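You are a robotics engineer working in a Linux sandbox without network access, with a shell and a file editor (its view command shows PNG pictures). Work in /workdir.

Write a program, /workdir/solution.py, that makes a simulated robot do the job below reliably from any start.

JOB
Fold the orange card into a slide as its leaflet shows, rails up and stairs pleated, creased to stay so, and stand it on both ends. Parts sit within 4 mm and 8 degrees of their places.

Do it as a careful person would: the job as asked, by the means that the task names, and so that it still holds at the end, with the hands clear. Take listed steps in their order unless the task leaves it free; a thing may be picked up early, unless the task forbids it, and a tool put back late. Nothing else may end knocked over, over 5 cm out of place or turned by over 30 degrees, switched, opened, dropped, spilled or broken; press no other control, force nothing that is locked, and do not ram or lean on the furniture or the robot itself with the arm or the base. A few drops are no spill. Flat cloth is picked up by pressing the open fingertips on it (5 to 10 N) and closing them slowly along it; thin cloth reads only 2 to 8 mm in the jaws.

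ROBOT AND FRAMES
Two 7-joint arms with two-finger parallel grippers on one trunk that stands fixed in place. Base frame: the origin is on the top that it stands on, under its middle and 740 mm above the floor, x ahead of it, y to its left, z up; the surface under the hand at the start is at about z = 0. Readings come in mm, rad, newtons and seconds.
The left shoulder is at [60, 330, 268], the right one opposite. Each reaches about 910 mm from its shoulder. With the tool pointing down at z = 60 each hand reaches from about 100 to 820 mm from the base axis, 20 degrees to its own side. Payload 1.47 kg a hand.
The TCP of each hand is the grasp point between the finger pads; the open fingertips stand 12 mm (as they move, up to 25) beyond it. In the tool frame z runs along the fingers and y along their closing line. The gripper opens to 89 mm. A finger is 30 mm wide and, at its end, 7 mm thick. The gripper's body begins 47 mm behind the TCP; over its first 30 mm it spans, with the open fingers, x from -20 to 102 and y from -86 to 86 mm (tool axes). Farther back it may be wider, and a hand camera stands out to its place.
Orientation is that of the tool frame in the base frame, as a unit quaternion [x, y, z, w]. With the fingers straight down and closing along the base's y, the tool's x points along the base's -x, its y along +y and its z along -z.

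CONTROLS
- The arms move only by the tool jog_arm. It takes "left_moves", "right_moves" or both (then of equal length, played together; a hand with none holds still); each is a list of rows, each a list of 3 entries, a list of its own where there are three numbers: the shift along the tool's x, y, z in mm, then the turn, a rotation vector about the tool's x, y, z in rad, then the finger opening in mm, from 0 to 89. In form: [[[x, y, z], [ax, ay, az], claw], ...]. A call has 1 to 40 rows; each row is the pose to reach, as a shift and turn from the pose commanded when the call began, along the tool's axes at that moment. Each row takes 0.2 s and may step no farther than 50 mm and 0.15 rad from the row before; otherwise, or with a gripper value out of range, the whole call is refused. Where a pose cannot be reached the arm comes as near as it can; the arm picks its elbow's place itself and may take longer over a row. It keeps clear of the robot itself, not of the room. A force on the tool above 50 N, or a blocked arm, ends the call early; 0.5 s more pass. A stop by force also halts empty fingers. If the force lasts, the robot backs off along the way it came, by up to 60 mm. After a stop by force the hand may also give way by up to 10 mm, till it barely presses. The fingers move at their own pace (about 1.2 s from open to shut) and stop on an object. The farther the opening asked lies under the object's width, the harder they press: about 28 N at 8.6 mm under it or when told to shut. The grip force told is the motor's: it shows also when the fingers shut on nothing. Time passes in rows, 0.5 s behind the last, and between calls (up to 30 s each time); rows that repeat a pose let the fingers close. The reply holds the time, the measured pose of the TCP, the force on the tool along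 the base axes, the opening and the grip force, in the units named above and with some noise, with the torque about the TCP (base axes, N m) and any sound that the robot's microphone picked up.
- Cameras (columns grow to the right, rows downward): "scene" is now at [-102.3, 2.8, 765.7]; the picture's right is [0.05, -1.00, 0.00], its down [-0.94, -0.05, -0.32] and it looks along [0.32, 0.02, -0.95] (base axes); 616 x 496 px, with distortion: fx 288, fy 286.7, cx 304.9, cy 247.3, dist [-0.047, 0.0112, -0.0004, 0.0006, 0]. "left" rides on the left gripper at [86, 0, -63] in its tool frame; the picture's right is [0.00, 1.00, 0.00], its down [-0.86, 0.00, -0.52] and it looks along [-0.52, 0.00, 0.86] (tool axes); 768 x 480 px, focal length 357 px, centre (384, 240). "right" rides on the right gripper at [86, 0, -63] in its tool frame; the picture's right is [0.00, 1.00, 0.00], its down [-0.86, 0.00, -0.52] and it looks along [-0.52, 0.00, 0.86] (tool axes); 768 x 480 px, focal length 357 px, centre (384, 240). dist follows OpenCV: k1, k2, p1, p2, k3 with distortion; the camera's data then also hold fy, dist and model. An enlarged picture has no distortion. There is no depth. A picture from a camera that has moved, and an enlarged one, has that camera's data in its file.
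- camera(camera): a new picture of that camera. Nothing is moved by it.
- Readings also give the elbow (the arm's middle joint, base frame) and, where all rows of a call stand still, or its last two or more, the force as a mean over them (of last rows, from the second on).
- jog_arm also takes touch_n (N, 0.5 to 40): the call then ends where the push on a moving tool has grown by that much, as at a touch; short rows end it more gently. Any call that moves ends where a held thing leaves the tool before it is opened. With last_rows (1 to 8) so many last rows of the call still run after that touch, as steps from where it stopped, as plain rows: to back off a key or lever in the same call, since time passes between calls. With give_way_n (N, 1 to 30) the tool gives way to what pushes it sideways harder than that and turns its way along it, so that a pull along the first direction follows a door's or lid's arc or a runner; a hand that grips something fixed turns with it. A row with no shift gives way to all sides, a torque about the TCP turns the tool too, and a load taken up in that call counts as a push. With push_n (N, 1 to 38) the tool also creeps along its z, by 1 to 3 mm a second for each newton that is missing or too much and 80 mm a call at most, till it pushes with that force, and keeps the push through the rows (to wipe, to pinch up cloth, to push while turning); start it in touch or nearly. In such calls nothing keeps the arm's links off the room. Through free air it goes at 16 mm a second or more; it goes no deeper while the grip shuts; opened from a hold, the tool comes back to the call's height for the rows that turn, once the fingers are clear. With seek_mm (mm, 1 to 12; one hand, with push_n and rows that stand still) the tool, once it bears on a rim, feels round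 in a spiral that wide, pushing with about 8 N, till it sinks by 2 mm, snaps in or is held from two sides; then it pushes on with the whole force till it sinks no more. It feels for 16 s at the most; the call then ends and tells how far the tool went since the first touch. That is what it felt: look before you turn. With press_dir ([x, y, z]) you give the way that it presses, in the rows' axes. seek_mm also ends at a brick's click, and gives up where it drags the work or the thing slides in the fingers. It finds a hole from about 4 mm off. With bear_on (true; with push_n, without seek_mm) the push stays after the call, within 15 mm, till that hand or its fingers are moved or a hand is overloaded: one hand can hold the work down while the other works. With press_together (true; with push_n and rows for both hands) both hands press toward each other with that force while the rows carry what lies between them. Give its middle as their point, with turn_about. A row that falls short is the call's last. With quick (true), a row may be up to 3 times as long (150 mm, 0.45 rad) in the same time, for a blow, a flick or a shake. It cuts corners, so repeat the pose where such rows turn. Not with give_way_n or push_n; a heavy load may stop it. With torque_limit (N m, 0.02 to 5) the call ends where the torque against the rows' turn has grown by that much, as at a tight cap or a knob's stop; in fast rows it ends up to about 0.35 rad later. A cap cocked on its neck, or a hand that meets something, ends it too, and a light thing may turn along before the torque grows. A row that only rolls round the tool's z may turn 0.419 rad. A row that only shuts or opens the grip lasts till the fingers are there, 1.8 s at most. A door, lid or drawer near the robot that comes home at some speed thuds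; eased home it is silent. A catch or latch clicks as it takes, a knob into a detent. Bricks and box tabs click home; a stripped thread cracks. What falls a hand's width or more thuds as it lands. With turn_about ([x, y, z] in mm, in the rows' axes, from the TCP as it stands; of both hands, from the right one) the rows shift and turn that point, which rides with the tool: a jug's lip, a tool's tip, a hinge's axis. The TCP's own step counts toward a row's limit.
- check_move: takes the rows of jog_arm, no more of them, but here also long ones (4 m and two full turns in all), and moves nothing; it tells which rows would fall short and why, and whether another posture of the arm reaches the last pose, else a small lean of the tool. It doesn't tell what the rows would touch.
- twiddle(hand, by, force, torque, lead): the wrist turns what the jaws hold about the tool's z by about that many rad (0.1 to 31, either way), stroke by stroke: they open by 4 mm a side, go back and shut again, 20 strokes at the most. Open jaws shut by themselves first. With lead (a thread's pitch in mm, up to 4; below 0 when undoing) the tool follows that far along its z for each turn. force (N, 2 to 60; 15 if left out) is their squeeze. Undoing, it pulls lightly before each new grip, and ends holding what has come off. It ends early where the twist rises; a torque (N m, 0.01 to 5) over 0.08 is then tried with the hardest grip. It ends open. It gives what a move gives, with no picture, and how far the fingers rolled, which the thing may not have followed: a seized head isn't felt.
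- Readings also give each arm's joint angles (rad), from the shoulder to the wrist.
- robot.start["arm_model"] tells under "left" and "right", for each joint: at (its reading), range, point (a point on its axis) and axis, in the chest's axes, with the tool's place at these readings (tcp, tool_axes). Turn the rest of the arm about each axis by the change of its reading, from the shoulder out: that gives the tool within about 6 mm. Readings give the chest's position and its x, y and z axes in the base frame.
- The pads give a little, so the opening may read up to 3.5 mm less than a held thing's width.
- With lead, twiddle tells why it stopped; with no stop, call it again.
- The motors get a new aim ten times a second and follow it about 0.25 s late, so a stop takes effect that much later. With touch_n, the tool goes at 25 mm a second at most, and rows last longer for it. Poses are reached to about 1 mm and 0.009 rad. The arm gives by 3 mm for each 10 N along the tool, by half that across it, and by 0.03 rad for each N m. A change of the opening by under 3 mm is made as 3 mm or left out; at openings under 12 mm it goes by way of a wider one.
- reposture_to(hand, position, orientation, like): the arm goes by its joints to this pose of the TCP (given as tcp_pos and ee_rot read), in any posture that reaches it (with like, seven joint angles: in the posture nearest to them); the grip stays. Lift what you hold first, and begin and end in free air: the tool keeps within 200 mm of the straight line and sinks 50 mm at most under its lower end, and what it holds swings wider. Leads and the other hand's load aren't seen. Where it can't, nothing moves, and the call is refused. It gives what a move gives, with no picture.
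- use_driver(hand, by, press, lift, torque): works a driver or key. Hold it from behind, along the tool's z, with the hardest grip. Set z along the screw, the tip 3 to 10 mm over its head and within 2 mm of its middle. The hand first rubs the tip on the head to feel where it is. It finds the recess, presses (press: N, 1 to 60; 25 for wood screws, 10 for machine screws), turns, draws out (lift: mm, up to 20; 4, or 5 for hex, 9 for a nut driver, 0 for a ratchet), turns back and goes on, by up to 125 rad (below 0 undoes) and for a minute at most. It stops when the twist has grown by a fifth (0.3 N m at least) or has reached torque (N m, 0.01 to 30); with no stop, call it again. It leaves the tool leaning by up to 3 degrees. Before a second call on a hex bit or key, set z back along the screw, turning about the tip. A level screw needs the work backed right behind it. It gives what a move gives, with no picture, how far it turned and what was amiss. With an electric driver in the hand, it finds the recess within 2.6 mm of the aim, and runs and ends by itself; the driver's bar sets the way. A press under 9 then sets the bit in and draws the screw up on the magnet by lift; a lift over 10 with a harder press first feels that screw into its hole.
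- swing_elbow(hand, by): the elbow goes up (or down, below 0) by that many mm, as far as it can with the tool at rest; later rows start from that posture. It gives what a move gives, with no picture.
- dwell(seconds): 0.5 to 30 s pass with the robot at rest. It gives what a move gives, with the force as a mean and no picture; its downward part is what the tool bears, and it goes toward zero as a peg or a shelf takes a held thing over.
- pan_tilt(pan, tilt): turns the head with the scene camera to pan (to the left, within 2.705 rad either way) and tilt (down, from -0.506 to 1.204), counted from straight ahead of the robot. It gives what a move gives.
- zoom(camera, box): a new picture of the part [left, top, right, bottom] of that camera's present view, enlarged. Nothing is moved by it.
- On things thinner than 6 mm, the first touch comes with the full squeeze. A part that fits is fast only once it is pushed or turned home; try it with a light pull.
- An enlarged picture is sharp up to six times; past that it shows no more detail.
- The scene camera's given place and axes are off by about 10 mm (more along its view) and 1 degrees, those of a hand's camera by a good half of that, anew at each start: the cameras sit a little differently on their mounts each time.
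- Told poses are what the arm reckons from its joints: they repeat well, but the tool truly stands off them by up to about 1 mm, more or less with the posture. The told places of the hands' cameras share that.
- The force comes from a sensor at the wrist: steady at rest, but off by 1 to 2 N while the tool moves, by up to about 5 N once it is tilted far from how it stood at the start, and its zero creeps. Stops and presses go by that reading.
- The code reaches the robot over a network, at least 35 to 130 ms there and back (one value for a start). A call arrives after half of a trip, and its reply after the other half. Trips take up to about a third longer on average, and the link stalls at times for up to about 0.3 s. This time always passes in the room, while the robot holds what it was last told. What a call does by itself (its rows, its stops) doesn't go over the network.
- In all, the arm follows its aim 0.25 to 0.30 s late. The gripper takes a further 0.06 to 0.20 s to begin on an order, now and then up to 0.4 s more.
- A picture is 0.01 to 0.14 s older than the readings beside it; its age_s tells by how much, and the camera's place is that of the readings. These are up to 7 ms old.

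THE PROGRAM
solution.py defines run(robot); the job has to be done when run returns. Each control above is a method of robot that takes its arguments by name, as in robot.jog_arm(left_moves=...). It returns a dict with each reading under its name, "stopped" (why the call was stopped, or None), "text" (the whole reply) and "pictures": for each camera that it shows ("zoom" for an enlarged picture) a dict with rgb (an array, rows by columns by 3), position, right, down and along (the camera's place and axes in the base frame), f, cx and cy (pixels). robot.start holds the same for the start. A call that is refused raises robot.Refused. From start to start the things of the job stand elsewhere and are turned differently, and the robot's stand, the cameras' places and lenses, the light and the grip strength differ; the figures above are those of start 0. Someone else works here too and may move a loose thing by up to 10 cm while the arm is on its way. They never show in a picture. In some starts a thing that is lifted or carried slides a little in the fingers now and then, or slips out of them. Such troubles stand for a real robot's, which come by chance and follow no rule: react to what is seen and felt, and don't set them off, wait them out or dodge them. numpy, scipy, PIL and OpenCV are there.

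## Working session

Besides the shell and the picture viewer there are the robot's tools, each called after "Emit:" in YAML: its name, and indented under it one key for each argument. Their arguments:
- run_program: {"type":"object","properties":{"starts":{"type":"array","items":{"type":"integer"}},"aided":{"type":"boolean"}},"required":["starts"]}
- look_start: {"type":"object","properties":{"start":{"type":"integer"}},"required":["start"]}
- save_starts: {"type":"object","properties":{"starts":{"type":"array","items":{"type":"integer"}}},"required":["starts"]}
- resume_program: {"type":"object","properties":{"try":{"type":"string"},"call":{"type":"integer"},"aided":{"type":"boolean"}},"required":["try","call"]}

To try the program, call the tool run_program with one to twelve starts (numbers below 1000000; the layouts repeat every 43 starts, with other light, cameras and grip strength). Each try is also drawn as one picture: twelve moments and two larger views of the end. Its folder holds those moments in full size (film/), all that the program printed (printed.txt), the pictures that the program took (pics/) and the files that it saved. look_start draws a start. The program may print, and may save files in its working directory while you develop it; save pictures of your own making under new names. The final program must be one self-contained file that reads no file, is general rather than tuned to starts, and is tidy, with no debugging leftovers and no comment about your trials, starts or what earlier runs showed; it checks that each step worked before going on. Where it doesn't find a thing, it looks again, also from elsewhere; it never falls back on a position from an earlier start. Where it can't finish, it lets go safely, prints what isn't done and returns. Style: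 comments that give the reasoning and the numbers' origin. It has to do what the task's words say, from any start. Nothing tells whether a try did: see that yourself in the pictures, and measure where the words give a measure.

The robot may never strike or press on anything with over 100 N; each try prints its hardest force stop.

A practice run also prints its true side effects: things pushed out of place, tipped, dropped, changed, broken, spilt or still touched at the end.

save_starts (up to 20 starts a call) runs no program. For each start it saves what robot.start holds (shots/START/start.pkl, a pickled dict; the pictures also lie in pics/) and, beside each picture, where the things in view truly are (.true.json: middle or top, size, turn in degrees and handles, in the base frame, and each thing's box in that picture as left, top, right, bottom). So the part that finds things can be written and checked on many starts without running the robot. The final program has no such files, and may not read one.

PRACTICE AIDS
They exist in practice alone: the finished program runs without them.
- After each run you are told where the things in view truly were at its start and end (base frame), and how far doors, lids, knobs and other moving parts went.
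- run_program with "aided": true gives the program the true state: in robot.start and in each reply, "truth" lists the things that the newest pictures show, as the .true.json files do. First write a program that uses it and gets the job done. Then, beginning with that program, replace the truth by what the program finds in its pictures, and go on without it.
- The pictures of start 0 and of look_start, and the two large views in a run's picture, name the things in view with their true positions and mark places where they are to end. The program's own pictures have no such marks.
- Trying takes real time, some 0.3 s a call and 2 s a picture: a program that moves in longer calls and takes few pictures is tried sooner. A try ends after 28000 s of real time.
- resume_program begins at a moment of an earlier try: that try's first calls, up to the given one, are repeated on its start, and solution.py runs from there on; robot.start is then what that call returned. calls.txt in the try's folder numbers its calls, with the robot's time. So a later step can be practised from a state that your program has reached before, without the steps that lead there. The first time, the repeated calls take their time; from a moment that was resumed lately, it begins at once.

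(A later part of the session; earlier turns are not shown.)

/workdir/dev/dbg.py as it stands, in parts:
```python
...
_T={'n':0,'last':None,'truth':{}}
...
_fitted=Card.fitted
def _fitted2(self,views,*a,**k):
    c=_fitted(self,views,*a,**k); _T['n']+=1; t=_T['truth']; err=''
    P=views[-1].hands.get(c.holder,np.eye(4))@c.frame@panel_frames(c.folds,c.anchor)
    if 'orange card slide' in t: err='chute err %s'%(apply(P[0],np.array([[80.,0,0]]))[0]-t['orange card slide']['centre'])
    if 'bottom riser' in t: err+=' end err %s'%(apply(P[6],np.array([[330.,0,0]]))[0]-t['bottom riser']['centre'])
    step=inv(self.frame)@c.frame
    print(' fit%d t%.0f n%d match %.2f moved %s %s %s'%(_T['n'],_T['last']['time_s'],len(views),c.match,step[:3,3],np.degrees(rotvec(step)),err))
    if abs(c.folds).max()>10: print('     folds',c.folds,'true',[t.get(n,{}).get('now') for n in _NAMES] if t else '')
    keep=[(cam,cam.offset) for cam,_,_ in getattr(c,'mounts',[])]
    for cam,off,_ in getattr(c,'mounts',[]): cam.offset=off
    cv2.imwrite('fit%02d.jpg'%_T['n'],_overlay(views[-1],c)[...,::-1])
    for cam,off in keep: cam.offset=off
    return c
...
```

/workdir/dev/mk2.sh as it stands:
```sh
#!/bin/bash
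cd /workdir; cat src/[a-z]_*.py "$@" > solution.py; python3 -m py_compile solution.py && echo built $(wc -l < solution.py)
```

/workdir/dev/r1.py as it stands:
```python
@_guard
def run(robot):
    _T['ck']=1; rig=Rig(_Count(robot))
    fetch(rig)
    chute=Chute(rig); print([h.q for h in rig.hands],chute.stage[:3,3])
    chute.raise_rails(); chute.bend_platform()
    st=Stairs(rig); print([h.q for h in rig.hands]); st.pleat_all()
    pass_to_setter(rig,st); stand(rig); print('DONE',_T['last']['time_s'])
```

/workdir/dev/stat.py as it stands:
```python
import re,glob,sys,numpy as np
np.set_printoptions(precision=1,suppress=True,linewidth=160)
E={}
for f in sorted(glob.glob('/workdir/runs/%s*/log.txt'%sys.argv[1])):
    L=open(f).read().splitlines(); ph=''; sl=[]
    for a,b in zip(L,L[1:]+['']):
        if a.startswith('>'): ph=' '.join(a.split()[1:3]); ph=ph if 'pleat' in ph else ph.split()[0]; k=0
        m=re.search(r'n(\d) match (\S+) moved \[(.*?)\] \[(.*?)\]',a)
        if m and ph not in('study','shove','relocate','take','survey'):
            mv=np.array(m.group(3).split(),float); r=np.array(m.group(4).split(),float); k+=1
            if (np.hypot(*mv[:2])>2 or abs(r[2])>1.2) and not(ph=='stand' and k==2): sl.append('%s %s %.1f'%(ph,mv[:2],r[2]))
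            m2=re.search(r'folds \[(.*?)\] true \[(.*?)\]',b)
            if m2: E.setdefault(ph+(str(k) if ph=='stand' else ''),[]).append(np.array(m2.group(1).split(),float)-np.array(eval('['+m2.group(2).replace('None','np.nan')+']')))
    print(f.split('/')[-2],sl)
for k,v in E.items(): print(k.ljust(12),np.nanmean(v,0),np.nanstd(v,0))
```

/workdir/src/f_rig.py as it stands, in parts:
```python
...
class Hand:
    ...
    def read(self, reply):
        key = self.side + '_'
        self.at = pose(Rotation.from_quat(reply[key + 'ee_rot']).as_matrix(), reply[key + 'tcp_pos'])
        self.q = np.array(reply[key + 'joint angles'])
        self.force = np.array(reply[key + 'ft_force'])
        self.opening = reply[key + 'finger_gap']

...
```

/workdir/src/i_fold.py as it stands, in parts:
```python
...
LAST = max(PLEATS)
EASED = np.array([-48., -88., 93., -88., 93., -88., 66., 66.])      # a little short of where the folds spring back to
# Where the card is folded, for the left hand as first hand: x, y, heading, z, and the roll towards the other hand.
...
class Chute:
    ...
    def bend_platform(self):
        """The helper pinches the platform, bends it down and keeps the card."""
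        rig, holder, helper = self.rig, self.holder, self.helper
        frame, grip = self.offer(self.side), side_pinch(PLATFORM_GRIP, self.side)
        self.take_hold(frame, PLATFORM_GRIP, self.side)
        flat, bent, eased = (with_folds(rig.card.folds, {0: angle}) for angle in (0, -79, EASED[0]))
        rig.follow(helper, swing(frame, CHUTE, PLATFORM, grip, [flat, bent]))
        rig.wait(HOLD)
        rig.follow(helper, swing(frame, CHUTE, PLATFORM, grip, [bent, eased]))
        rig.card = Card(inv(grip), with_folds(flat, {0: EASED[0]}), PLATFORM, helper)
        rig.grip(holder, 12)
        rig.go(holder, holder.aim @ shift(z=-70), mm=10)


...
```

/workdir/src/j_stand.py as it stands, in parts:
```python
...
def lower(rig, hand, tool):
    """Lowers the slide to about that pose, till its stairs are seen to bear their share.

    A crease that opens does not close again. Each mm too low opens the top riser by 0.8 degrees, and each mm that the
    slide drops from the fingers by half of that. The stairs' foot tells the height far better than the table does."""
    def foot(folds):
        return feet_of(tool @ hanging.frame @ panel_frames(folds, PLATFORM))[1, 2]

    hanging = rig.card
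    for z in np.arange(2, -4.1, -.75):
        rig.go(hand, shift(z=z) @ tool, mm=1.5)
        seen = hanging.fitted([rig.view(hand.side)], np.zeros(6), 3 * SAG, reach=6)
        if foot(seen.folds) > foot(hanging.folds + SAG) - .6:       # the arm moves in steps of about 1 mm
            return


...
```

Emit:
resume_program:
  try: "061_start23"
  call: 287
  aided: true

```text
start 23: the program ran to its end; ended at 680 s after 47 calls; force stops 0; side effects: none; picture: runs/067_start23/film.png
truly, at the start (base frame, mm): orange card slide middle [133.0, -26.0, 1.0], turned 47.0 degrees; slide leaflet middle [453.0, -186.0, 133.0], turned -71.0 degrees; orange card slide bottom riser middle [304.0, 157.0, 1.0], turned to -0.0 degrees (shut -94.0, open 0.0); orange card slide lower tread middle [284.0, 136.0, 1.0], turned to -0.0 degrees (shut 94.0, open 0.0); orange card slide middle riser middle [265.0, 116.0, 1.0], turned to -0.0 degrees (shut -94.0, open 0.0); orange card slide upper tread middle [246.0, 95.0, 1.0], turned to -0.0 degrees (shut 94.0, open 0.0); orange card slide top riser middle [227.0, 75.0, 1.0], turned to -0.0 degrees (shut -94.0, open 0.0); orange card slide platform middle [202.0, 48.0, 1.0], turned to -0.0 degrees (shut -42.0, open 0.0); orange card slide near rail middle [157.0, -47.0, 1.0], turned to 0.0 degrees (shut 92.0, open 0.0); orange card slide far rail middle [110.0, -3.0, 1.0], turned to 0.0 degrees (shut 92.0, open 0.0)
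truly, at the end (base frame, mm): orange card slide middle [68.0, 171.0, 47.0], turned 20.0 degrees; water chute middle [438.0, -767.0, 48.0], turned -90.0 degrees
truly, parts that move: orange card slide bottom riser turns from -94 (shut) to 0 (open) degrees: -0 at the start, -139.4 to 1 on the way, -82 at the end; orange card slide lower tread turns from 94 (shut) to 0 (open) degrees: -0 at the start, -0 to 118.4 on the way, 86.8 at the end; orange card slide middle riser turns from -94 (shut) to 0 (open) degrees: -0 at the start, -140 to -0 on the way, -82.7 at the end; orange card slide upper tread turns from 94 (shut) to 0 (open) degrees: -0 at the start, -0 to 122.2 on the way, 86.8 at the end; orange card slide top riser turns from -94 (shut) to 0 (open) degrees: -0 at the start, -140 to -0 on the way, -82.1 at the end; orange card slide platform turns from -42 (shut) to 0 (open) degrees: -0 at the start, -47.9 to -0 on the way, -44 at the end; orange card slide near rail turns from 92 (shut) to 0 (open) degrees: 0 at the start, 0 to 85.5 on the way, 85.5 at the end; orange card slide far rail turns from 92 (shut) to 0 (open) degrees: 0 at the start, 0 to 82.9 on the way, 82.9 at the end
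```

```bash
cd /workdir; cut -c1-150 $(ls -d runs/* | tail -1)/log.txt | awk '/^ fit/{f=$1" "$5; e=$0; sub(/.*end err/,"",e); next} /folds/{print f,$0,e; next} {print}' | cut -c1-170
```

```text
> pleat [5] t593 call 287
fit1 0.99      folds [-48.6 -85.2  86.6 -83.2  85.8 -81.4  83.2  78.9] true [-47.9, -86.2, 87.3, -84.3, 87.0, -82.0, 82.9, 85.5]  [ 0.5 -0.7 -1.2]
> hand_over [182.0] t629 call 297
fit2 0.99      folds [-48.  -85.8  86.6 -83.2  86.  -81.4  83.2  78.9] true [-47.9, -86.2, 87.3, -84.3, 87.0, -82.0, 82.9, 85.5]  [0.4 0.6 0.3]
> stand [] t647 call 307
fit3 1.00      folds [-48.  -84.3  86.6 -82.7  85.6 -81.4  83.2  78.9] true [-47.8, -84.4, 86.8, -83.8, 86.8, -82.0, 82.9, 85.5]  [-0.5  1.4 -0.5]
fit4 1.00      folds [-48.1 -84.1  86.6 -82.6  85.4 -81.4  83.2  78.9] true [-47.8, -84.4, 86.8, -83.8, 86.8, -82.0, 82.9, 85.5]  [ 0.3  0.8 -0.3]
fit5 0.98      folds [-45.8 -84.1  86.6 -82.7  85.4 -81.4  83.2  78.9] true [-45.5, -84.4, 86.8, -83.8, 86.8, -82.0, 82.9, 85.5]  [-0.2  1.1 -0.3]
fit6 0.98      folds [-45.4 -83.4  86.6 -82.4  85.4 -81.4  83.2  78.9] true [-45.0, -83.8, 86.8, -83.5, 86.8, -82.0, 82.9, 85.5]  [-0.4  1.3 -0.6]
fit7 0.97      folds [-44.8 -82.6  86.6 -82.2  85.4 -81.4  83.2  78.9] true [-44.5, -82.9, 86.8, -83.1, 86.8, -82.0, 82.9, 85.5]  [-0.3  0.9 -0.8]
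fit8 0.97      folds [-44.8 -82.6  86.6 -82.1  85.4 -81.4  83.2  78.9] true [-44.5, -82.9, 86.8, -83.1, 86.8, -82.0, 82.9, 85.5]  [-0.2  0.9 -0.6]
fit9 0.97      folds [-44.4 -81.7  86.6 -81.8  85.4 -81.4  83.2  78.9] true [-44.1, -82.1, 86.8, -82.7, 86.8, -82.0, 82.9, 85.5]  [ 0.2  1.4 -0.6]
fit10 0.96      folds [-44.8 -81.2  85.9 -80.5  85.1 -81.3  83.2  78.9] true [-44.0, -82.1, 86.8, -82.7, 86.8, -82.0, 82.9, 85.5]  [-0.4  2.5 -0.8]
```

```bash
cd /workdir; for f in runs/059*/log.txt runs/061*/log.txt; do grep -A4 "^> stand" $f | grep folds | head -1 | cut -c6-130; done; python dev/stat.py 059 | tail -14
```

```text
folds [-46.9 -84.7  87.8 -82.7  87.4 -82.3  89.7  89.2] true [-46.4, -85.2, 88.3, -84.1, 88.8, -83.4, 89.7, 89.2]
folds [-47.5 -84.7  88.7 -82.7  87.2 -82.7  87.2  89.7] true [-47.2, -84.4, 88.5, -83.8, 88.7, -83.4, 87.1, 89.0]
folds [-48.5 -84.5  88.  -83.   88.6 -82.7  94.1  91. ] true [-47.9, -85.4, 88.9, -84.2, 89.7, -83.4, 93.2, 89.8]
folds [-47.6 -84.4  88.4 -83.1  88.  -82.7  86.6  89.2] true [-47.3, -85.3, 89.6, -84.2, 88.9, -83.4, 87.0, 90.3]
folds [-46.8 -85.3  88.9 -83.   87.4 -83.4  91.3  86.8] true [-46.8, -85.5, 89.6, -84.3, 88.2, -83.4, 90.9, 87.9]
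folds [-48.6 -85.4  87.6 -83.4  88.  -79.6 100.7  90.5] true [-48.1, -85.0, 87.4, -84.0, 88.8, -80.4, 99.1, 87.9]
folds [-47.5 -86.   88.1 -83.7  86.9 -83.1  86.8  85.1] true [-47.5, -85.6, 87.8, -84.2, 87.9, -83.4, 87.5, 88.5]
folds [-48.1 -84.7  88.5 -82.9  87.  -82.5  89.4  85.7] true [-47.7, -85.5, 89.3, -84.3, 88.5, -83.4, 89.4, 89.2]
folds [-47.1 -84.3  88.1 -83.2  88.4 -81.6  89.3  93.8] true [-46.8, -84.9, 88.6, -84.0, 89.7, -83.4, 89.9, 94.4]
folds [-47.5 -84.3  88.9 -83.3  89.1 -84.7  89.4  88. ] true [-47.1, -84.7, 89.2, -84.0, 90.1, -83.4, 89.6, 89.2]
folds [-47.9 -84.4  87.9 -82.8  85.6 -82.5  82.7  87.9] true [-47.5, -84.8, 88.0, -83.9, 87.4, -83.4, 81.8, 84.2]
folds [-42.3 -85.9  86.6 -83.1  85.8 -82.8  89.6  82. ] true [-42.4, -85.0, 85.9, -84.0, 86.9, -83.4, 88.0, 85.5]
folds [-48.6 -84.2  85.5 -82.7  87.  -82.8  86.9  87.5] true [-48.1, -84.7, 85.9, -84.0, 88.5, -83.4, 87.1, 84.4]
folds [ -47.8  -76.    88.5 -111.5   84.8  -72.2   83.2   78.9] true [-47.4, -76.9, 90.2, -79.9, 2.4, -26.1, 83.1, 82.1]
folds [-48.9 -84.5  87.5 -82.5  86.1 -81.9  83.7  87.3] true [-48.3, -84.8, 88.3, -84.0, 87.2, -83.4, 85.9, 88.8]
folds [-47.4 -84.   88.  -83.   87.2 -83.   84.5  87.6] true [-47.1, -84.3, 88.3, -83.9, 88.3, -83.4, 84.7, 84.6]
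059_start30 ['__init__ [-1.6 -0.7] 1.4']
059_start4 ['__init__ [-2.7 -3.2] 2.0', 'hand_over [-0.2  2.3] -0.6']
059_start7 []
059_start8 ['__init__ [-0.2  3. ] -1.7', 'pleat [1] [-1.  -1.3] 1.4', 'stand [ 1.8 -1.2] -0.2']
crease_rail  [ 0.  -0.1 -0.1 -0.   0.  -0.   0.3 -0.4] [0.1 0.1 0.  0.1 0.1 0.1 0.8 1.3]
__init__     [-0.2  0.1  0.1 -0.1 -0.  -0.   0.1 -0.7] [0.4 0.1 0.3 0.2 0.1 0.1 0.7 1.8]
pleat [1]    [-0.4  0.2  0.1 -0.   0.1  0.1  0.1 -0.7] [0.2 0.8 0.8 0.2 0.1 0.1 0.7 1.8]
pleat [2]    [-0.6  0.7  0.  -0.6  0.1  0.1  0.1 -0.7] [0.2 0.5 0.6 0.2 0.1 0.1 0.7 1.8]
pleat [3]    [-0.7  0.9 -0.3  0.2  0.   0.1  0.1 -0.7] [0.3 0.4 0.5 0.2 0.1 0.1 0.7 1.8]
pleat [4]    [-0.8  1.4 -1.3  0.8 -0.7  0.2  0.1 -0.7] [0.3 0.3 0.4 0.2 0.3 0.1 0.7 1.8]
pleat [5]    [-0.8  1.2 -0.7  0.8 -1.2 -0.3  0.1 -0.6] [0.3 0.3 0.4 0.3 0.2 0.7 0.7 1.8]
hand_over    [-0.2  0.3 -0.7  1.2 -1.1  0.6  0.  -0.6] [0.2 0.4 0.5 0.3 0.3 0.7 0.6 1.7]
stand1       [-0.3  0.3 -0.4  1.  -1.1  0.6  0.1 -0.6] [0.2 0.5 0.5 0.3 0.3 0.8 0.7 1.8]
stand2       [-0.2  0.6 -0.4  0.2 -1.1  0.7  0.1 -0.6] [0.2 0.3 0.5 0.3 0.4 0.5 0.7 1.8]
```

```bash
cd /workdir; python - <<'E'
def sub(path,old,new,count=1):
    s=open(path).read(); assert old in s,(path,old[:50]); open(path,'w').write(s.replace(old,new,count))
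sub('src/j_stand.py','SAG) - .6: ','SAG) - .8: ')
sub('src/i_fold.py','(0, -79, EASED[0])','(0, -82, EASED[0])')
sub('src/i_fold.py','EASED = np.array([-48.,','EASED = np.array([-50.,')
sub('dev/dbg.py','''    c=_fitted(self,views,*a,**k); _T['n']+=1;''','''    sd=lambda h: getattr(h,'side',None)
    with open('fits.pkl','ab') as f: _pickle.dump(dict(n=_T['n']+1,card=(self.frame,self.folds,self.anchor,sd(self.holder)),a=a,k=k,truth=dict(_T['truth']),views=[dict(told=v.told,balls=v.balls,hands={sd(h):p for h,p in v.hands.items()},cam=(id(v.camera),v.camera.offset,v.camera.cover,v.camera.wood)) for v in views]),f)
    c=_fitted(self,views,*a,**k); _T['n']+=1;''')
E
cat > dev/brief.sh <<'E'
#!/bin/bash
# dev/brief.sh run_dir : compact log
cut -c1-170 $1/log.txt | awk '/^ fit/{if(f!="")print f,e; f=$1" "$5; m=$0; sub(/.*moved/,"",m); sub(/chute.*/,"",m); e=m; next} /folds/{sub(/ *folds/,""); print f,e,$0; f=""; next} {if(f!="")print f,e; f=""; print}' | sed 's/  */ /g; s/\[<<run.*>\]//'
E
chmod +x dev/brief.sh; dev/brief.sh runs/061_start19 | grep -A12 bend_platform; dev/mk2.sh dev/dbg.py dev/r1.py
```

```text
> bend_platform [] t435 call 235
fit24 0.99 [ 0.6 -0.8 -0.3] [-0.5 -0. 0.2] [-0.4 0.2 0.2 -0.1 -0. -0. 89.6 82. ] true [-0.3, -0.0, 0.0, -0.0, -0.0, -0.0, 88.1, 85.6]
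> __init__  t471 call 246
fit25 0.99 [-3.1 -2.7 -1.3] [ 0.6 -0.3 1.1] [-47.3 0.5 0.1 -0.4 -0. -0. 89.6 82. ] true [-47.7, -0.2, -0.1, -0.0, -0.0, -0.0, 88.1, 85.6]
> hand_over [182.0] t497 call 265
fit26 0.98 [0.4 3.2 0.2] [-0.5 0.2 -0.7] [-48.3 0.1 1.2 -0.4 -0. -0. 89.6 82. ] true [-47.7, -0.2, -0.1, -0.0, -0.0, -0.0, 88.1, 85.6]
> hand_over [176.5] t505 call 271
fit27 0.99 [ 0.6 -1.5 -1.2] [ 0.6 -0.2 0.3] [-46.3 0.4 -0.3 -0.5 -0. -0. 89.6 82. ] true [-46.7, -0.2, -0.1, -0.0, -0.0, -0.0, 88.1, 85.6]
[array([-0.6, -0.5, 0.9, 2.1, 2. , 1.5, -0.2]), array([-2.3, 0.6, 2.3, 2.1, 1.1, 1.5, -0.2])]
> pleat [1] t513 call 277
fit28 0.99 [ 0.8 2.2 -0. ] [ 0. 0. -1.] [-44. -83.5 -0.4 -0.1 0.1 0. 89.6 82. ] true [-44.0, -84.0, 0.2, -0.0, -0.0, -0.0, 88.1, 85.6]
> pleat [2] t543 call 286
fit29 1.00 [ 0.2 0.5 -0.6] [-0. -0.1 -0.1] [-38.9 -81.2 85.2 -0.2 0.1 0. 89.6 82. ] true [-39.1, -81.3, 85.6, 0.0, -0.0, -0.0, 88.1, 85.6]
built 1794
```

Emit:
run_program:
  starts: [22,28,26,18,20,27,31,6,0,1,2,3]
  aided: true

```text
start 22: the program ran to its end; ended at 719 s after 362 calls; force stops 0; side effects: none; picture: runs/068_start22/film.png
truly, at the start (base frame, mm): orange card slide middle [142.0, -32.0, 1.0], turned -89.0 degrees; slide leaflet middle [469.0, -205.0, 133.0], turned -97.0 degrees; orange card slide lower tread middle [146.0, -254.0, 1.0], turned to -0.0 degrees (shut 94.0, open 0.0); orange card slide bottom riser middle [146.0, -282.0, 1.0], turned to -0.0 degrees (shut -94.0, open 0.0); orange card slide middle riser middle [145.0, -226.0, 1.0], turned to -0.0 degrees (shut -94.0, open 0.0); orange card slide upper tread middle [145.0, -198.0, 1.0], turned to -0.0 degrees (shut 94.0, open 0.0); orange card slide top riser middle [144.0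, -170.0, 1.0], turned to -0.0 degrees (shut -94.0, open 0.0); orange card slide platform middle [144.0, -134.0, 1.0], turned to -0.0 degrees (shut -42.0, open 0.0); orange card slide far rail middle [174.0, -33.0, 1.0], turned to 0.0 degrees (shut 92.0, open 0.0); orange card slide near rail middle [110.0, -34.0, 1.0], turned to 0.0 degrees (shut 92.0, open 0.0)
truly, at the end (base frame, mm): orange card slide middle [97.0, 166.0, 49.0], turned 22.0 degrees; water chute middle [438.0, -767.0, 48.0], turned -90.0 degrees
truly, parts that move: orange card slide lower tread turns from 94 (shut) to 0 (open) degrees: -0 at the start, -0.1 to 139.4 on the way, 82 at the end; orange card slide bottom riser turns from -94 (shut) to 0 (open) degrees: -0 at the start, -140 to 0.7 on the way, -83.4 at the end; orange card slide middle riser turns from -94 (shut) to 0 (open) degrees: -0 at the start, -140 to 1.9 on the way, -83.2 at the end; orange card slide upper tread turns from 94 (shut) to 0 (open) degrees: -0 at the start, -1.1 to 147.3 on the way, 84.3 at the end; orange card slide top riser turns from -94 (shut) to 0 (open) degrees: -0 at the start, -140 to -0 on the way, -82.6 at the end; orange card slide platform turns from -42 (shut) to 0 (open) degrees: -0 at the start, -81.9 to 0.3 on the way, -46.2 at the end; orange card slide far rail turns from 92 (shut) to 0 (open) degrees: 0 at the start, -1.3 to 144.9 on the way, 86.2 at the end; orange card slide near rail turns from 92 (shut) to 0 (open) degrees: 0 at the start, -0.1 to 145.8 on the way, 86.8 at the end

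start 28: the program ran to its end; ended at 487 s after 246 calls; force stops 0; side effects: card slide is still touched; card slide platform is still touched; picture: runs/068_start28/film.png
truly, at the start (base frame, mm): orange card slide middle [131.0, 54.0, 1.0], turned 81.0 degrees; slide leaflet middle [440.0, 43.0, 133.0], turned -78.0 degrees; orange card slide bottom riser middle [170.0, 301.0, 1.0], turned to -0.0 degrees (shut -94.0, open 0.0); orange card slide lower tread middle [166.0, 274.0, 1.0], turned to -0.0 degrees (shut 94.0, open 0.0); orange card slide middle riser middle [162.0, 246.0, 1.0], turned to -0.0 degrees (shut -94.0, open 0.0)
truly, at the end (base frame, mm): orange card slide middle [330.0, -119.0, 498.0], turned 0.0 degrees; orange card slide platform middle [421.0, -119.0, 538.0], turned to -30.9 degrees (shut -42.0, open 0.0); orange card slide top riser middle [444.0, -119.0, 524.0], turned to -84.0 degrees (shut -94.0, open 0.0); orange card slide upper tread middle [447.0, -119.0, 497.0], turned to 0.5 degrees (shut 94.0, open 0.0); orange card slide middle riser middle [450.0, -118.0, 469.0], turned to -0.1 degrees (shut -94.0, open 0.0); orange card slide far rail middle [327.0, -95.0, 506.0], turned to 89.0 degrees (shut 92.0, open 0.0); orange card slide lower tread middle [453.0, -118.0, 441.0], turned to -0.0 degrees (shut 94.0, open 0.0); orange card slide near rail middle [327.0, -143.0, 505.0], turned to 87.8 degrees (shut 92.0, open 0.0); orange card slide bottom riser middle [456.0, -117.0, 413.0], turned to -0.0 degrees (shut -94.0, open 0.0)
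truly, parts that move: orange card slide bottom riser turns from -94 (shut) to 0 (open) degrees: -0 at the start, -0 to -0 on the way, -0 at the end; orange card slide lower tread turns from 94 (shut) to 0 (open) degrees: -0 at the start, -0 to -0 on the way, -0 at the end; orange card slide middle riser turns from -94 (shut) to 0 (open) degrees: -0 at the start, -0.1 to -0 on the way, -0.1 at the end; orange card slide upper tread turns from 94 (shut) to 0 (open) degrees: -0 at the start, -0.3 to 0.5 on the way, 0.5 at the end; orange card slide top riser turns from -94 (shut) to 0 (open) degrees: -0 at the start, -140 to -0 on the way, -84 at the end; orange card slide platform turns from -42 (shut) to 0 (open) degrees: -0 at the start, -81.7 to 0.5 on the way, -30.9 at the end; orange card slide near rail turns from 92 (shut) to 0 (open) degrees: 0 at the start, 0 to 147.3 on the way, 87.8 at the end; orange card slide far rail turns from 92 (shut) to 0 (open) degrees: 0 at the start, -1.1 to 149.2 on the way, 89 at the end
FAILED Trouble('the card is not as it should be in the hand')

start 26: the program ran to its end; ended at 653 s after 318 calls; force stops 0; side effects: none; picture: runs/068_start26/film.png
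truly, at the start (base frame, mm): orange card slide middle [141.0, 19.0, 1.0], turned -116.0 degrees; orange card slide far rail middle [170.0, 4.0, 1.0], turned to 0.0 degrees (shut 92.0, open 0.0); orange card slide platform middle [97.0, -73.0, 1.0], turned to -0.0 degrees (shut -42.0, open 0.0); orange card slide near rail middle [111.0, 32.0, 1.0], turned to 0.0 degrees (shut 92.0, open 0.0); orange card slide top riser middle [81.0, -106.0, 1.0], turned to -0.0 degrees (shut -94.0, open 0.0); orange card slide upper tread middle [69.0, -131.0, 1.0], turned to -0.0 degrees (shut 94.0, open 0.0)
truly, at the end (base frame, mm): orange card slide middle [150.0, 50.0, 48.0], turned -73.0 degrees
truly, parts that move: orange card slide far rail turns from 92 (shut) to 0 (open) degrees: 0 at the start, 0 to 146 on the way, 87 at the end; orange card slide platform turns from -42 (shut) to 0 (open) degrees: -0 at the start, -81.7 to 0.1 on the way, -45.3 at the end; orange card slide near rail turns from 92 (shut) to 0 (open) degrees: 0 at the start, -0.1 to 149.2 on the way, 88.9 at the end; orange card slide top riser turns from -94 (shut) to 0 (open) degrees: -0 at the start, -140 to -0 on the way, -83.1 at the end; orange card slide upper tread turns from 94 (shut) to 0 (open) degrees: -0 at the start, -1 to 151.8 on the way, 86.5 at the end; orange card slide lower tread turns from 94 (shut) to 0 (open) degrees: -0 at the start, -0.5 to 147 on the way, 86.6 at the end; orange card slide bottom riser turns from -94 (shut) to 0 (open) degrees: -0 at the start, -140 to 0.2 on the way, -83.4 at the end; orange card slide middle riser turns from -94 (shut) to 0 (open) degrees: -0 at the start, -140 to 1.4 on the way, -83.3 at the end

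start 18: the program ran to its end; ended at 702 s after 345 calls; force stops 0; side effects: none; picture: runs/068_start18/film.png
truly, at the start (base frame, mm): orange card slide middle [104.0, 106.0, 1.0], turned 71.0 degrees; slide leaflet middle [411.0, 73.0, 133.0], turned -106.0 degrees; orange card slide near rail middle [135.0, 96.0, 1.0], turned to 0.0 degrees (shut 92.0, open 0.0); orange card slide bottom riser middle [184.0, 343.0, 1.0], turned to -0.0 degrees (shut -94.0, open 0.0); orange card slide lower tread middle [175.0, 316.0, 1.0], turned to -0.0 degrees (shut 94.0, open 0.0)
truly, at the end (base frame, mm): orange card slide middle [74.0, -646.0, 48.0], turned -68.0 degrees; water chute middle [438.0, -567.0, 48.0], turned -90.0 degrees; beaded lane line middle [375.0, -575.0, 23.0], turned -90.0 degrees; wooden parts holder middle [410.0, -575.0, 44.0], turned -90.0 degrees; slide tower middle [275.0, -580.0, 41.0], turned -90.0 degrees
truly, parts that move: orange card slide near rail turns from 92 (shut) to 0 (open) degrees: 0 at the start, 0 to 149.5 on the way, 89.1 at the end; orange card slide bottom riser turns from -94 (shut) to 0 (open) degrees: -0 at the start, -140 to 0.2 on the way, -83.4 at the end; orange card slide lower tread turns from 94 (shut) to 0 (open) degrees: -0 at the start, -0.2 to 149.7 on the way, 88.2 at the end; orange card slide middle riser turns from -94 (shut) to 0 (open) degrees: -0 at the start, -140 to 0.3 on the way, -83.2 at the end; orange card slide upper tread turns from 94 (shut) to 0 (open) degrees: -0 at the start, -0.7 to 152.7 on the way, 87.8 at the end; orange card slide top riser turns from -94 (shut) to 0 (open) degrees: -0 at the start, -140 to -0 on the way, -82.9 at the end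; orange card slide platform turns from -42 (shut) to 0 (open) degrees: -0 at the start, -81.9 to -0 on the way, -46.1 at the end; orange card slide far rail turns from 92 (shut) to 0 (open) degrees: 0 at the start, -0.5 to 152.7 on the way, 91.1 at the end

start 20: the program ran to its end; ended at 657 s after 318 calls; force stops 0; side effects: none; picture: runs/068_start20/film.png
truly, at the start (base frame, mm): orange card slide middle [152.0, 13.0, 1.0], turned -83.0 degrees; slide leaflet middle [428.0, -176.0, 133.0], turned -110.0 degrees; orange card slide upper tread middle [172.0, -152.0, 1.0], turned to -0.0 degrees (shut 94.0, open 0.0); orange card slide top riser middle [169.0, -124.0, 1.0], turned to -0.0 degrees (shut -94.0, open 0.0); orange card slide middle riser middle [175.0, -180.0, 1.0], turned to -0.0 degrees (shut -94.0, open 0.0); orange card slide platform middle [164.0, -88.0, 1.0], turned to -0.0 degrees (shut -42.0, open 0.0); orange card slide lower tread middle [179.0, -208.0, 1.0], turned to -0.0 degrees (shut 94.0, open 0.0); orange card slide bottom riser middle [182.0, -235.0, 1.0], turned to -0.0 degrees (shut -94.0, open 0.0); orange card slide far rail middle [184.0, 16.0, 1.0], turned to 0.0 degrees (shut 92.0, open 0.0); orange card slide near rail middle [120.0, 8.0, 1.0], turned to 0.0 degrees (shut 92.0, open 0.0)
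truly, at the end (base frame, mm): orange card slide middle [345.0, 131.0, 47.0], turned 0.0 degrees; water chute middle [438.0, -667.0, 48.0], turned -90.0 degrees; beaded lane line middle [375.0, -675.0, 23.0], turned -90.0 degrees; wooden parts holder middle [410.0, -675.0, 44.0], turned -90.0 degrees
truly, parts that move: orange card slide upper tread turns from 94 (shut) to 0 (open) degrees: -0 at the start, -1 to 153 on the way, 88.1 at the end; orange card slide top riser turns from -94 (shut) to 0 (open) degrees: -0 at the start, -140 to -0 on the way, -82 at the end; orange card slide middle riser turns from -94 (shut) to 0 (open) degrees: -0 at the start, -140 to 2 on the way, -82.5 at the end; orange card slide platform turns from -42 (shut) to 0 (open) degrees: -0 at the start, -81.9 to 0.2 on the way, -45.2 at the end; orange card slide lower tread turns from 94 (shut) to 0 (open) degrees: -0 at the start, -0.2 to 151.4 on the way, 89.2 at the end; orange card slide bottom riser turns from -94 (shut) to 0 (open) degrees: -0 at the start, -140 to 0.7 on the way, -83.4 at the end; orange card slide far rail turns from 92 (shut) to 0 (open) degrees: 0 at the start, 0 to 148.3 on the way, 88.4 at the end; orange card slide near rail turns from 92 (shut) to 0 (open) degrees: 0 at the start, -0.2 to 149.9 on the way, 89.4 at the end

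start 27: the program ran to its end; ended at 678 s after 343 calls; force stops 0; side effects: none; picture: runs/068_start27/film.png
truly, at the start (base frame, mm): orange card slide middle [143.0, -6.0, 1.0], turned -64.0 degrees; slide leaflet middle [383.0, -108.0, 133.0], turned -75.0 degrees; orange card slide bottom riser middle [254.0, -230.0, 1.0], turned to -0.0 degrees (shut -94.0, open 0.0); orange card slide lower tread middle [242.0, -205.0, 1.0], turned to -0.0 degrees (shut 94.0, open 0.0); orange card slide middle riser middle [229.0, -180.0, 1.0], turned to -0.0 degrees (shut -94.0, open 0.0); orange card slide upper tread middle [217.0, -155.0, 1.0], turned to -0.0 degrees (shut 94.0, open 0.0); orange card slide top riser middle [204.0, -130.0, 1.0], turned to -0.0 degrees (shut -94.0, open 0.0); orange card slide platform middle [188.0, -98.0, 1.0], turned to -0.0 degrees (shut -42.0, open 0.0); orange card slide far rail middle [172.0, 7.0, 1.0], turned to 0.0 degrees (shut 92.0, open 0.0)
truly, at the end (base frame, mm): orange card slide middle [251.0, 359.0, 48.0], turned -89.0 degrees; water chute middle [438.0, -667.0, 48.0], turned -90.0 degrees; beaded lane line middle [375.0, -675.0, 23.0], turned -90.0 degrees; wooden parts holder middle [410.0, -675.0, 44.0], turned -90.0 degrees
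truly, parts that move: orange card slide bottom riser turns from -94 (shut) to 0 (open) degrees: -0 at the start, -140 to 1.7 on the way, -83.4 at the end; orange card slide lower tread turns from 94 (shut) to 0 (open) degrees: -0 at the start, -0.2 to 149.3 on the way, 87.4 at the end; orange card slide middle riser turns from -94 (shut) to 0 (open) degrees: -0 at the start, -140 to 3.6 on the way, -83.1 at the end; orange card slide upper tread turns from 94 (shut) to 0 (open) degrees: -0 at the start, -1.5 to 153.4 on the way, 88 at the end; orange card slide top riser turns from -94 (shut) to 0 (open) degrees: -0 at the start, -140 to -0 on the way, -82.8 at the end; orange card slide platform turns from -42 (shut) to 0 (open) degrees: -0 at the start, -82.1 to 0.1 on the way, -46.4 at the end; orange card slide far rail turns from 92 (shut) to 0 (open) degrees: 0 at the start, 0 to 147.5 on the way, 87.9 at the end; orange card slide near rail turns from 92 (shut) to 0 (open) degrees: 0 at the start, -0.1 to 147 on the way, 87.6 at the end

start 31: the program ran to its end; ended at 739 s after 368 calls; force stops 0; side effects: none; picture: runs/068_start31/film.png
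truly, at the start (base frame, mm): orange card slide middle [124.0, 22.0, 1.0], turned -114.0 degrees; slide leaflet middle [361.0, 41.0, 133.0], turned -108.0 degrees; orange card slide far rail middle [153.0, 8.0, 1.0], turned to 0.0 degrees (shut 92.0, open 0.0); orange card slide platform middle [83.0, -72.0, 1.0], turned to -0.0 degrees (shut -42.0, open 0.0); orange card slide near rail middle [94.0, 34.0, 1.0], turned to 0.0 degrees (shut 92.0, open 0.0)
truly, at the end (base frame, mm): orange card slide middle [35.0, -542.0, 47.0], turned -90.0 degrees; water chute middle [438.0, -667.0, 48.0], turned -90.0 degrees; beaded lane line middle [375.0, -675.0, 23.0], turned -90.0 degrees; wooden parts holder middle [410.0, -675.0, 44.0], turned -90.0 degrees
truly, parts that move: orange card slide far rail turns from 92 (shut) to 0 (open) degrees: 0 at the start, 0 to 145.4 on the way, 86.6 at the end; orange card slide platform turns from -42 (shut) to 0 (open) degrees: -0 at the start, -82.2 to -0 on the way, -45.1 at the end; orange card slide near rail turns from 92 (shut) to 0 (open) degrees: 0 at the start, 0 to 147.5 on the way, 87.9 at the end; orange card slide top riser turns from -94 (shut) to 0 (open) degrees: -0 at the start, -140 to 0.9 on the way, -82.5 at the end; orange card slide upper tread turns from 94 (shut) to 0 (open) degrees: -0 at the start, -0.5 to 153.7 on the way, 88.2 at the end; orange card slide middle riser turns from -94 (shut) to 0 (open) degrees: -0 at the start, -140 to 0.9 on the way, -83 at the end; orange card slide lower tread turns from 94 (shut) to 0 (open) degrees: -0 at the start, -0.8 to 148.1 on the way, 87.1 at the end; orange card slide bottom riser turns from -94 (shut) to 0 (open) degrees: -0 at the start, -140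 to 0.6 on the way, -83.4 at the end

start 6: the program ran to its end; ended at 925 s after 443 calls; force stops 0; side effects: none; picture: runs/068_start6/film.png
truly, at the start (base frame, mm): orange card slide middle [146.0, 121.0, 1.0], turned -115.0 degrees; slide leaflet middle [463.0, -61.0, 133.0], turned -93.0 degrees; orange card slide far rail middle [175.0, 106.0, 1.0], turned to 0.0 degrees (shut 92.0, open 0.0); orange card slide near rail middle [116.0, 134.0, 1.0], turned to 0.0 degrees (shut 92.0, open 0.0); orange card slide platform middle [102.0, 28.0, 1.0], turned to -0.0 degrees (shut -42.0, open 0.0); orange card slide top riser middle [86.0, -4.0, 1.0], turned to -0.0 degrees (shut -94.0, open 0.0)
truly, at the end (base frame, mm): orange card slide middle [183.0, 189.0, 47.0], turned -29.0 degrees; water chute middle [438.0, -567.0, 48.0], turned -90.0 degrees; beaded lane line middle [375.0, -575.0, 23.0], turned -90.0 degrees; wooden parts holder middle [410.0, -575.0, 44.0], turned -90.0 degrees; slide tower middle [275.0, -580.0, 41.0], turned -90.0 degrees
truly, parts that move: orange card slide far rail turns from 92 (shut) to 0 (open) degrees: 0 at the start, -1 to 145.8 on the way, 86.8 at the end; orange card slide near rail turns from 92 (shut) to 0 (open) degrees: 0 at the start, -0.2 to 147.6 on the way, 88.1 at the end; orange card slide platform turns from -42 (shut) to 0 (open) degrees: -0 at the start, -82.2 to -0 on the way, -45.7 at the end; orange card slide top riser turns from -94 (shut) to 0 (open) degrees: -0 at the start, -140 to -0 on the way, -82.5 at the end; orange card slide upper tread turns from 94 (shut) to 0 (open) degrees: -0 at the start, -1.1 to 154.5 on the way, 88.8 at the end; orange card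 slide middle riser turns from -94 (shut) to 0 (open) degrees: -0 at the start, -140 to 2.6 on the way, -82.9 at the end; orange card slide lower tread turns from 94 (shut) to 0 (open) degrees: -0 at the start, -0.2 to 148.8 on the way, 87.8 at the end; orange card slide bottom riser turns from -94 (shut) to 0 (open) degrees: -0 at the start, -140 to 1.4 on the way, -83.4 at the end

start 0: the program ran to its end; ended at 665 s after 333 calls; force stops 0; side effects: none; picture: runs/068_start0/film.png
truly, at the start (base frame, mm): orange card slide middle [161.0, -23.0, 1.0], turned -69.0 degrees; slide leaflet middle [401.0, 15.0, 133.0], turned -84.0 degrees; orange card slide bottom riser middle [252.0, -255.0, 1.0], turned to -0.0 degrees (shut -94.0, open 0.0); orange card slide lower tread middle [242.0, -229.0, 1.0], turned to -0.0 degrees (shut 94.0, open 0.0); orange card slide middle riser middle [232.0, -203.0, 1.0], turned to -0.0 degrees (shut -94.0, open 0.0); orange card slide upper tread middle [221.0, -177.0, 1.0], turned to -0.0 degrees (shut 94.0, open 0.0); orange card slide top riser middle [211.0, -151.0, 1.0], turned to -0.0 degrees (shut -94.0, open 0.0); orange card slide platform middle [198.0, -118.0, 1.0], turned to -0.0 degrees (shut -42.0, open 0.0); water chute middle [438.0, -667.0, 48.0], turned -90.0 degrees; tower staircase middle [275.0, -600.0, 35.0], turned -90.0 degrees; wooden parts holder middle [410.0, -675.0, 44.0], turned -90.0 degrees
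truly, at the end (base frame, mm): orange card slide middle [84.0, -207.0, 47.0], turned 0.0 degrees; water chute middle [438.0, -667.0, 48.0], turned -90.0 degrees; beaded lane line middle [375.0, -675.0, 23.0], turned -90.0 degrees; wooden parts holder middle [410.0, -675.0, 44.0], turned -90.0 degrees
truly, parts that move: orange card slide bottom riser turns from -94 (shut) to 0 (open) degrees: -0 at the start, -140 to 0.6 on the way, -83.4 at the end; orange card slide lower tread turns from 94 (shut) to 0 (open) degrees: -0 at the start, -0.2 to 151.5 on the way, 88.8 at the end; orange card slide middle riser turns from -94 (shut) to 0 (open) degrees: -0 at the start, -140 to 0.5 on the way, -82.7 at the end; orange card slide upper tread turns from 94 (shut) to 0 (open) degrees: -0 at the start, -0.9 to 154.3 on the way, 88.2 at the end; orange card slide top riser turns from -94 (shut) to 0 (open) degrees: -0 at the start, -140 to -0 on the way, -82.4 at the end; orange card slide platform turns from -42 (shut) to 0 (open) degrees: -0 at the start, -82.1 to 0.1 on the way, -45.5 at the end; orange card slide far rail turns from 92 (shut) to 0 (open) degrees: 0 at the start, -0.3 to 146.1 on the way, 87 at the end; orange card slide near rail turns from 92 (shut) to 0 (open) degrees: 0 at the start, 0 to 141.9 on the way, 84.4 at the end

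start 1: the program ran to its end; ended at 818 s after 410 calls; force stops 0; side effects: none; picture: runs/068_start1/film.png
truly, at the start (base frame, mm): orange card slide middle [136.0, 42.0, 1.0], turned -124.0 degrees; slide leaflet middle [429.0, -17.0, 133.0], turned -107.0 degrees; orange card slide far rail middle [163.0, 23.0, 1.0], turned to 0.0 degrees (shut 92.0, open 0.0)
truly, at the end (base frame, mm): orange card slide middle [94.0, 136.0, 44.0], turned -33.0 degrees; water chute middle [438.0, -667.0, 48.0], turned -90.0 degrees; beaded lane line middle [375.0, -675.0, 23.0], turned -90.0 degrees; wooden parts holder middle [410.0, -675.0, 44.0], turned -90.0 degrees
truly, parts that move: orange card slide far rail turns from 92 (shut) to 0 (open) degrees: 0 at the start, -0.7 to 144 on the way, 85.7 at the end; orange card slide near rail turns from 92 (shut) to 0 (open) degrees: 0 at the start, -0.1 to 148 on the way, 88.2 at the end; orange card slide platform turns from -42 (shut) to 0 (open) degrees: -0 at the start, -81.9 to 0.2 on the way, -40.1 at the end; orange card slide top riser turns from -94 (shut) to 0 (open) degrees: -0 at the start, -140 to 0.7 on the way, -81.6 at the end; orange card slide upper tread turns from 94 (shut) to 0 (open) degrees: -0 at the start, -0.1 to 154.4 on the way, 88.5 at the end; orange card slide middle riser turns from -94 (shut) to 0 (open) degrees: -0 at the start, -140 to 0.9 on the way, -82.3 at the end; orange card slide lower tread turns from 94 (shut) to 0 (open) degrees: -0 at the start, -0.2 to 149 on the way, 87.8 at the end; orange card slide bottom riser turns from -94 (shut) to 0 (open) degrees: -0 at the start, -140 to 0.3 on the way, -83.4 at the end

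start 2: the program ran to its end; ended at 668 s after 328 calls; force stops 0; side effects: none; picture: runs/068_start2/film.png
truly, at the start (base frame, mm): orange card slide middle [139.0, -27.0, 1.0], turned -73.0 degrees; slide leaflet middle [375.0, 1.0, 133.0], turned -107.0 degrees; orange card slide bottom riser middle [212.0, -266.0, 1.0], turned to -0.0 degrees (shut -94.0, open 0.0); orange card slide lower tread middle [204.0, -240.0, 1.0], turned to -0.0 degrees (shut 94.0, open 0.0); orange card slide middle riser middle [196.0, -213.0, 1.0], turned to -0.0 degrees (shut -94.0, open 0.0); orange card slide far rail middle [170.0, -19.0, 1.0], turned to 0.0 degrees (shut 92.0, open 0.0); orange card slide upper tread middle [188.0, -186.0, 1.0], turned to -0.0 degrees (shut 94.0, open 0.0); orange card slide top riser middle [179.0, -159.0, 1.0], turned to -0.0 degrees (shut -94.0, open 0.0); orange card slide platform middle [169.0, -125.0, 1.0], turned to -0.0 degrees (shut -42.0, open 0.0); orange card slide near rail middle [108.0, -38.0, 1.0], turned to 0.0 degrees (shut 92.0, open 0.0)
truly, at the end (base frame, mm): orange card slide middle [181.0, 422.0, 48.0], turned -82.0 degrees; water chute middle [438.0, -667.0, 48.0], turned -90.0 degrees; beaded lane line middle [375.0, -675.0, 23.0], turned -90.0 degrees; wooden parts holder middle [410.0, -675.0, 44.0], turned -90.0 degrees
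truly, parts that move: orange card slide bottom riser turns from -94 (shut) to 0 (open) degrees: -0 at the start, -140 to 2 on the way, -83.4 at the end; orange card slide lower tread turns from 94 (shut) to 0 (open) degrees: -0 at the start, -0.2 to 150.5 on the way, 88.9 at the end; orange card slide middle riser turns from -94 (shut) to 0 (open) degrees: -0 at the start, -140 to 3.6 on the way, -83 at the end; orange card slide far rail turns from 92 (shut) to 0 (open) degrees: 0 at the start, -0.9 to 147.7 on the way, 88 at the end; orange card slide upper tread turns from 94 (shut) to 0 (open) degrees: -0 at the start, -0.9 to 153.5 on the way, 88.3 at the end; orange card slide top riser turns from -94 (shut) to 0 (open) degrees: -0 at the start, -140 to -0 on the way, -82.8 at the end; orange card slide platform turns from -42 (shut) to 0 (open) degrees: -0 at the start, -82.4 to -0 on the way, -46.5 at the end; orange card slide near rail turns from 92 (shut) to 0 (open) degrees: 0 at the start, -0.2 to 151.3 on the way, 90.2 at the end

start 3: the program ran to its end; ended at 807 s after 379 calls; force stops 0; side effects: none; picture: runs/068_start3/film.png
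truly, at the start (base frame, mm): orange card slide middle [144.0, -26.0, 1.0], turned -92.0 degrees; slide leaflet middle [467.0, -60.0, 133.0], turned -82.0 degrees; orange card slide far rail middle [177.0, -28.0, 1.0], turned to 0.0 degrees (shut 92.0, open 0.0); orange card slide lower tread middle [136.0, -248.0, 1.0], turned to -0.0 degrees (shut 94.0, open 0.0); orange card slide bottom riser middle [135.0, -276.0, 1.0], turned to -0.0 degrees (shut -94.0, open 0.0); orange card slide middle riser middle [137.0, -220.0, 1.0], turned to -0.0 degrees (shut -94.0, open 0.0); orange card slide upper tread middle [138.0, -192.0, 1.0], turned to -0.0 degrees (shut 94.0, open 0.0); orange card slide near rail middle [112.0, -26.0, 1.0], turned to 0.0 degrees (shut 92.0, open 0.0); orange card slide top riser middle [139.0, -164.0, 1.0], turned to -0.0 degrees (shut -94.0, open 0.0); orange card slide platform middle [141.0, -128.0, 1.0], turned to -0.0 degrees (shut -42.0, open 0.0)
truly, at the end (base frame, mm): orange card slide middle [218.0, 373.0, 47.0], turned -79.0 degrees; water chute middle [438.0, -667.0, 48.0], turned -90.0 degrees; beaded lane line middle [375.0, -675.0, 23.0], turned -90.0 degrees; wooden parts holder middle [410.0, -675.0, 44.0], turned -90.0 degrees
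truly, parts that move: orange card slide far rail turns from 92 (shut) to 0 (open) degrees: 0 at the start, 0 to 145.8 on the way, 86.8 at the end; orange card slide lower tread turns from 94 (shut) to 0 (open) degrees: -0 at the start, -51.6 to 152.9 on the way, 89.9 at the end; orange card slide bottom riser turns from -94 (shut) to 0 (open) degrees: -0 at the start, -140 to 0.3 on the way, -83.5 at the end; orange card slide middle riser turns from -94 (shut) to 0 (open) degrees: -0 at the start, -140 to 2 on the way, -82.9 at the end; orange card slide upper tread turns from 94 (shut) to 0 (open) degrees: -0 at the start, -1.2 to 155.2 on the way, 88.9 at the end; orange card slide near rail turns from 92 (shut) to 0 (open) degrees: 0 at the start, -0.1 to 146.8 on the way, 87.6 at the end; orange card slide top riser turns from -94 (shut) to 0 (open) degrees: -0 at the start, -140 to -0 on the way, -82.7 at the end; orange card slide platform turns from -42 (shut) to 0 (open) degrees: -0 at the start, -81.9 to 0.3 on the way, -45.9 at the end
```

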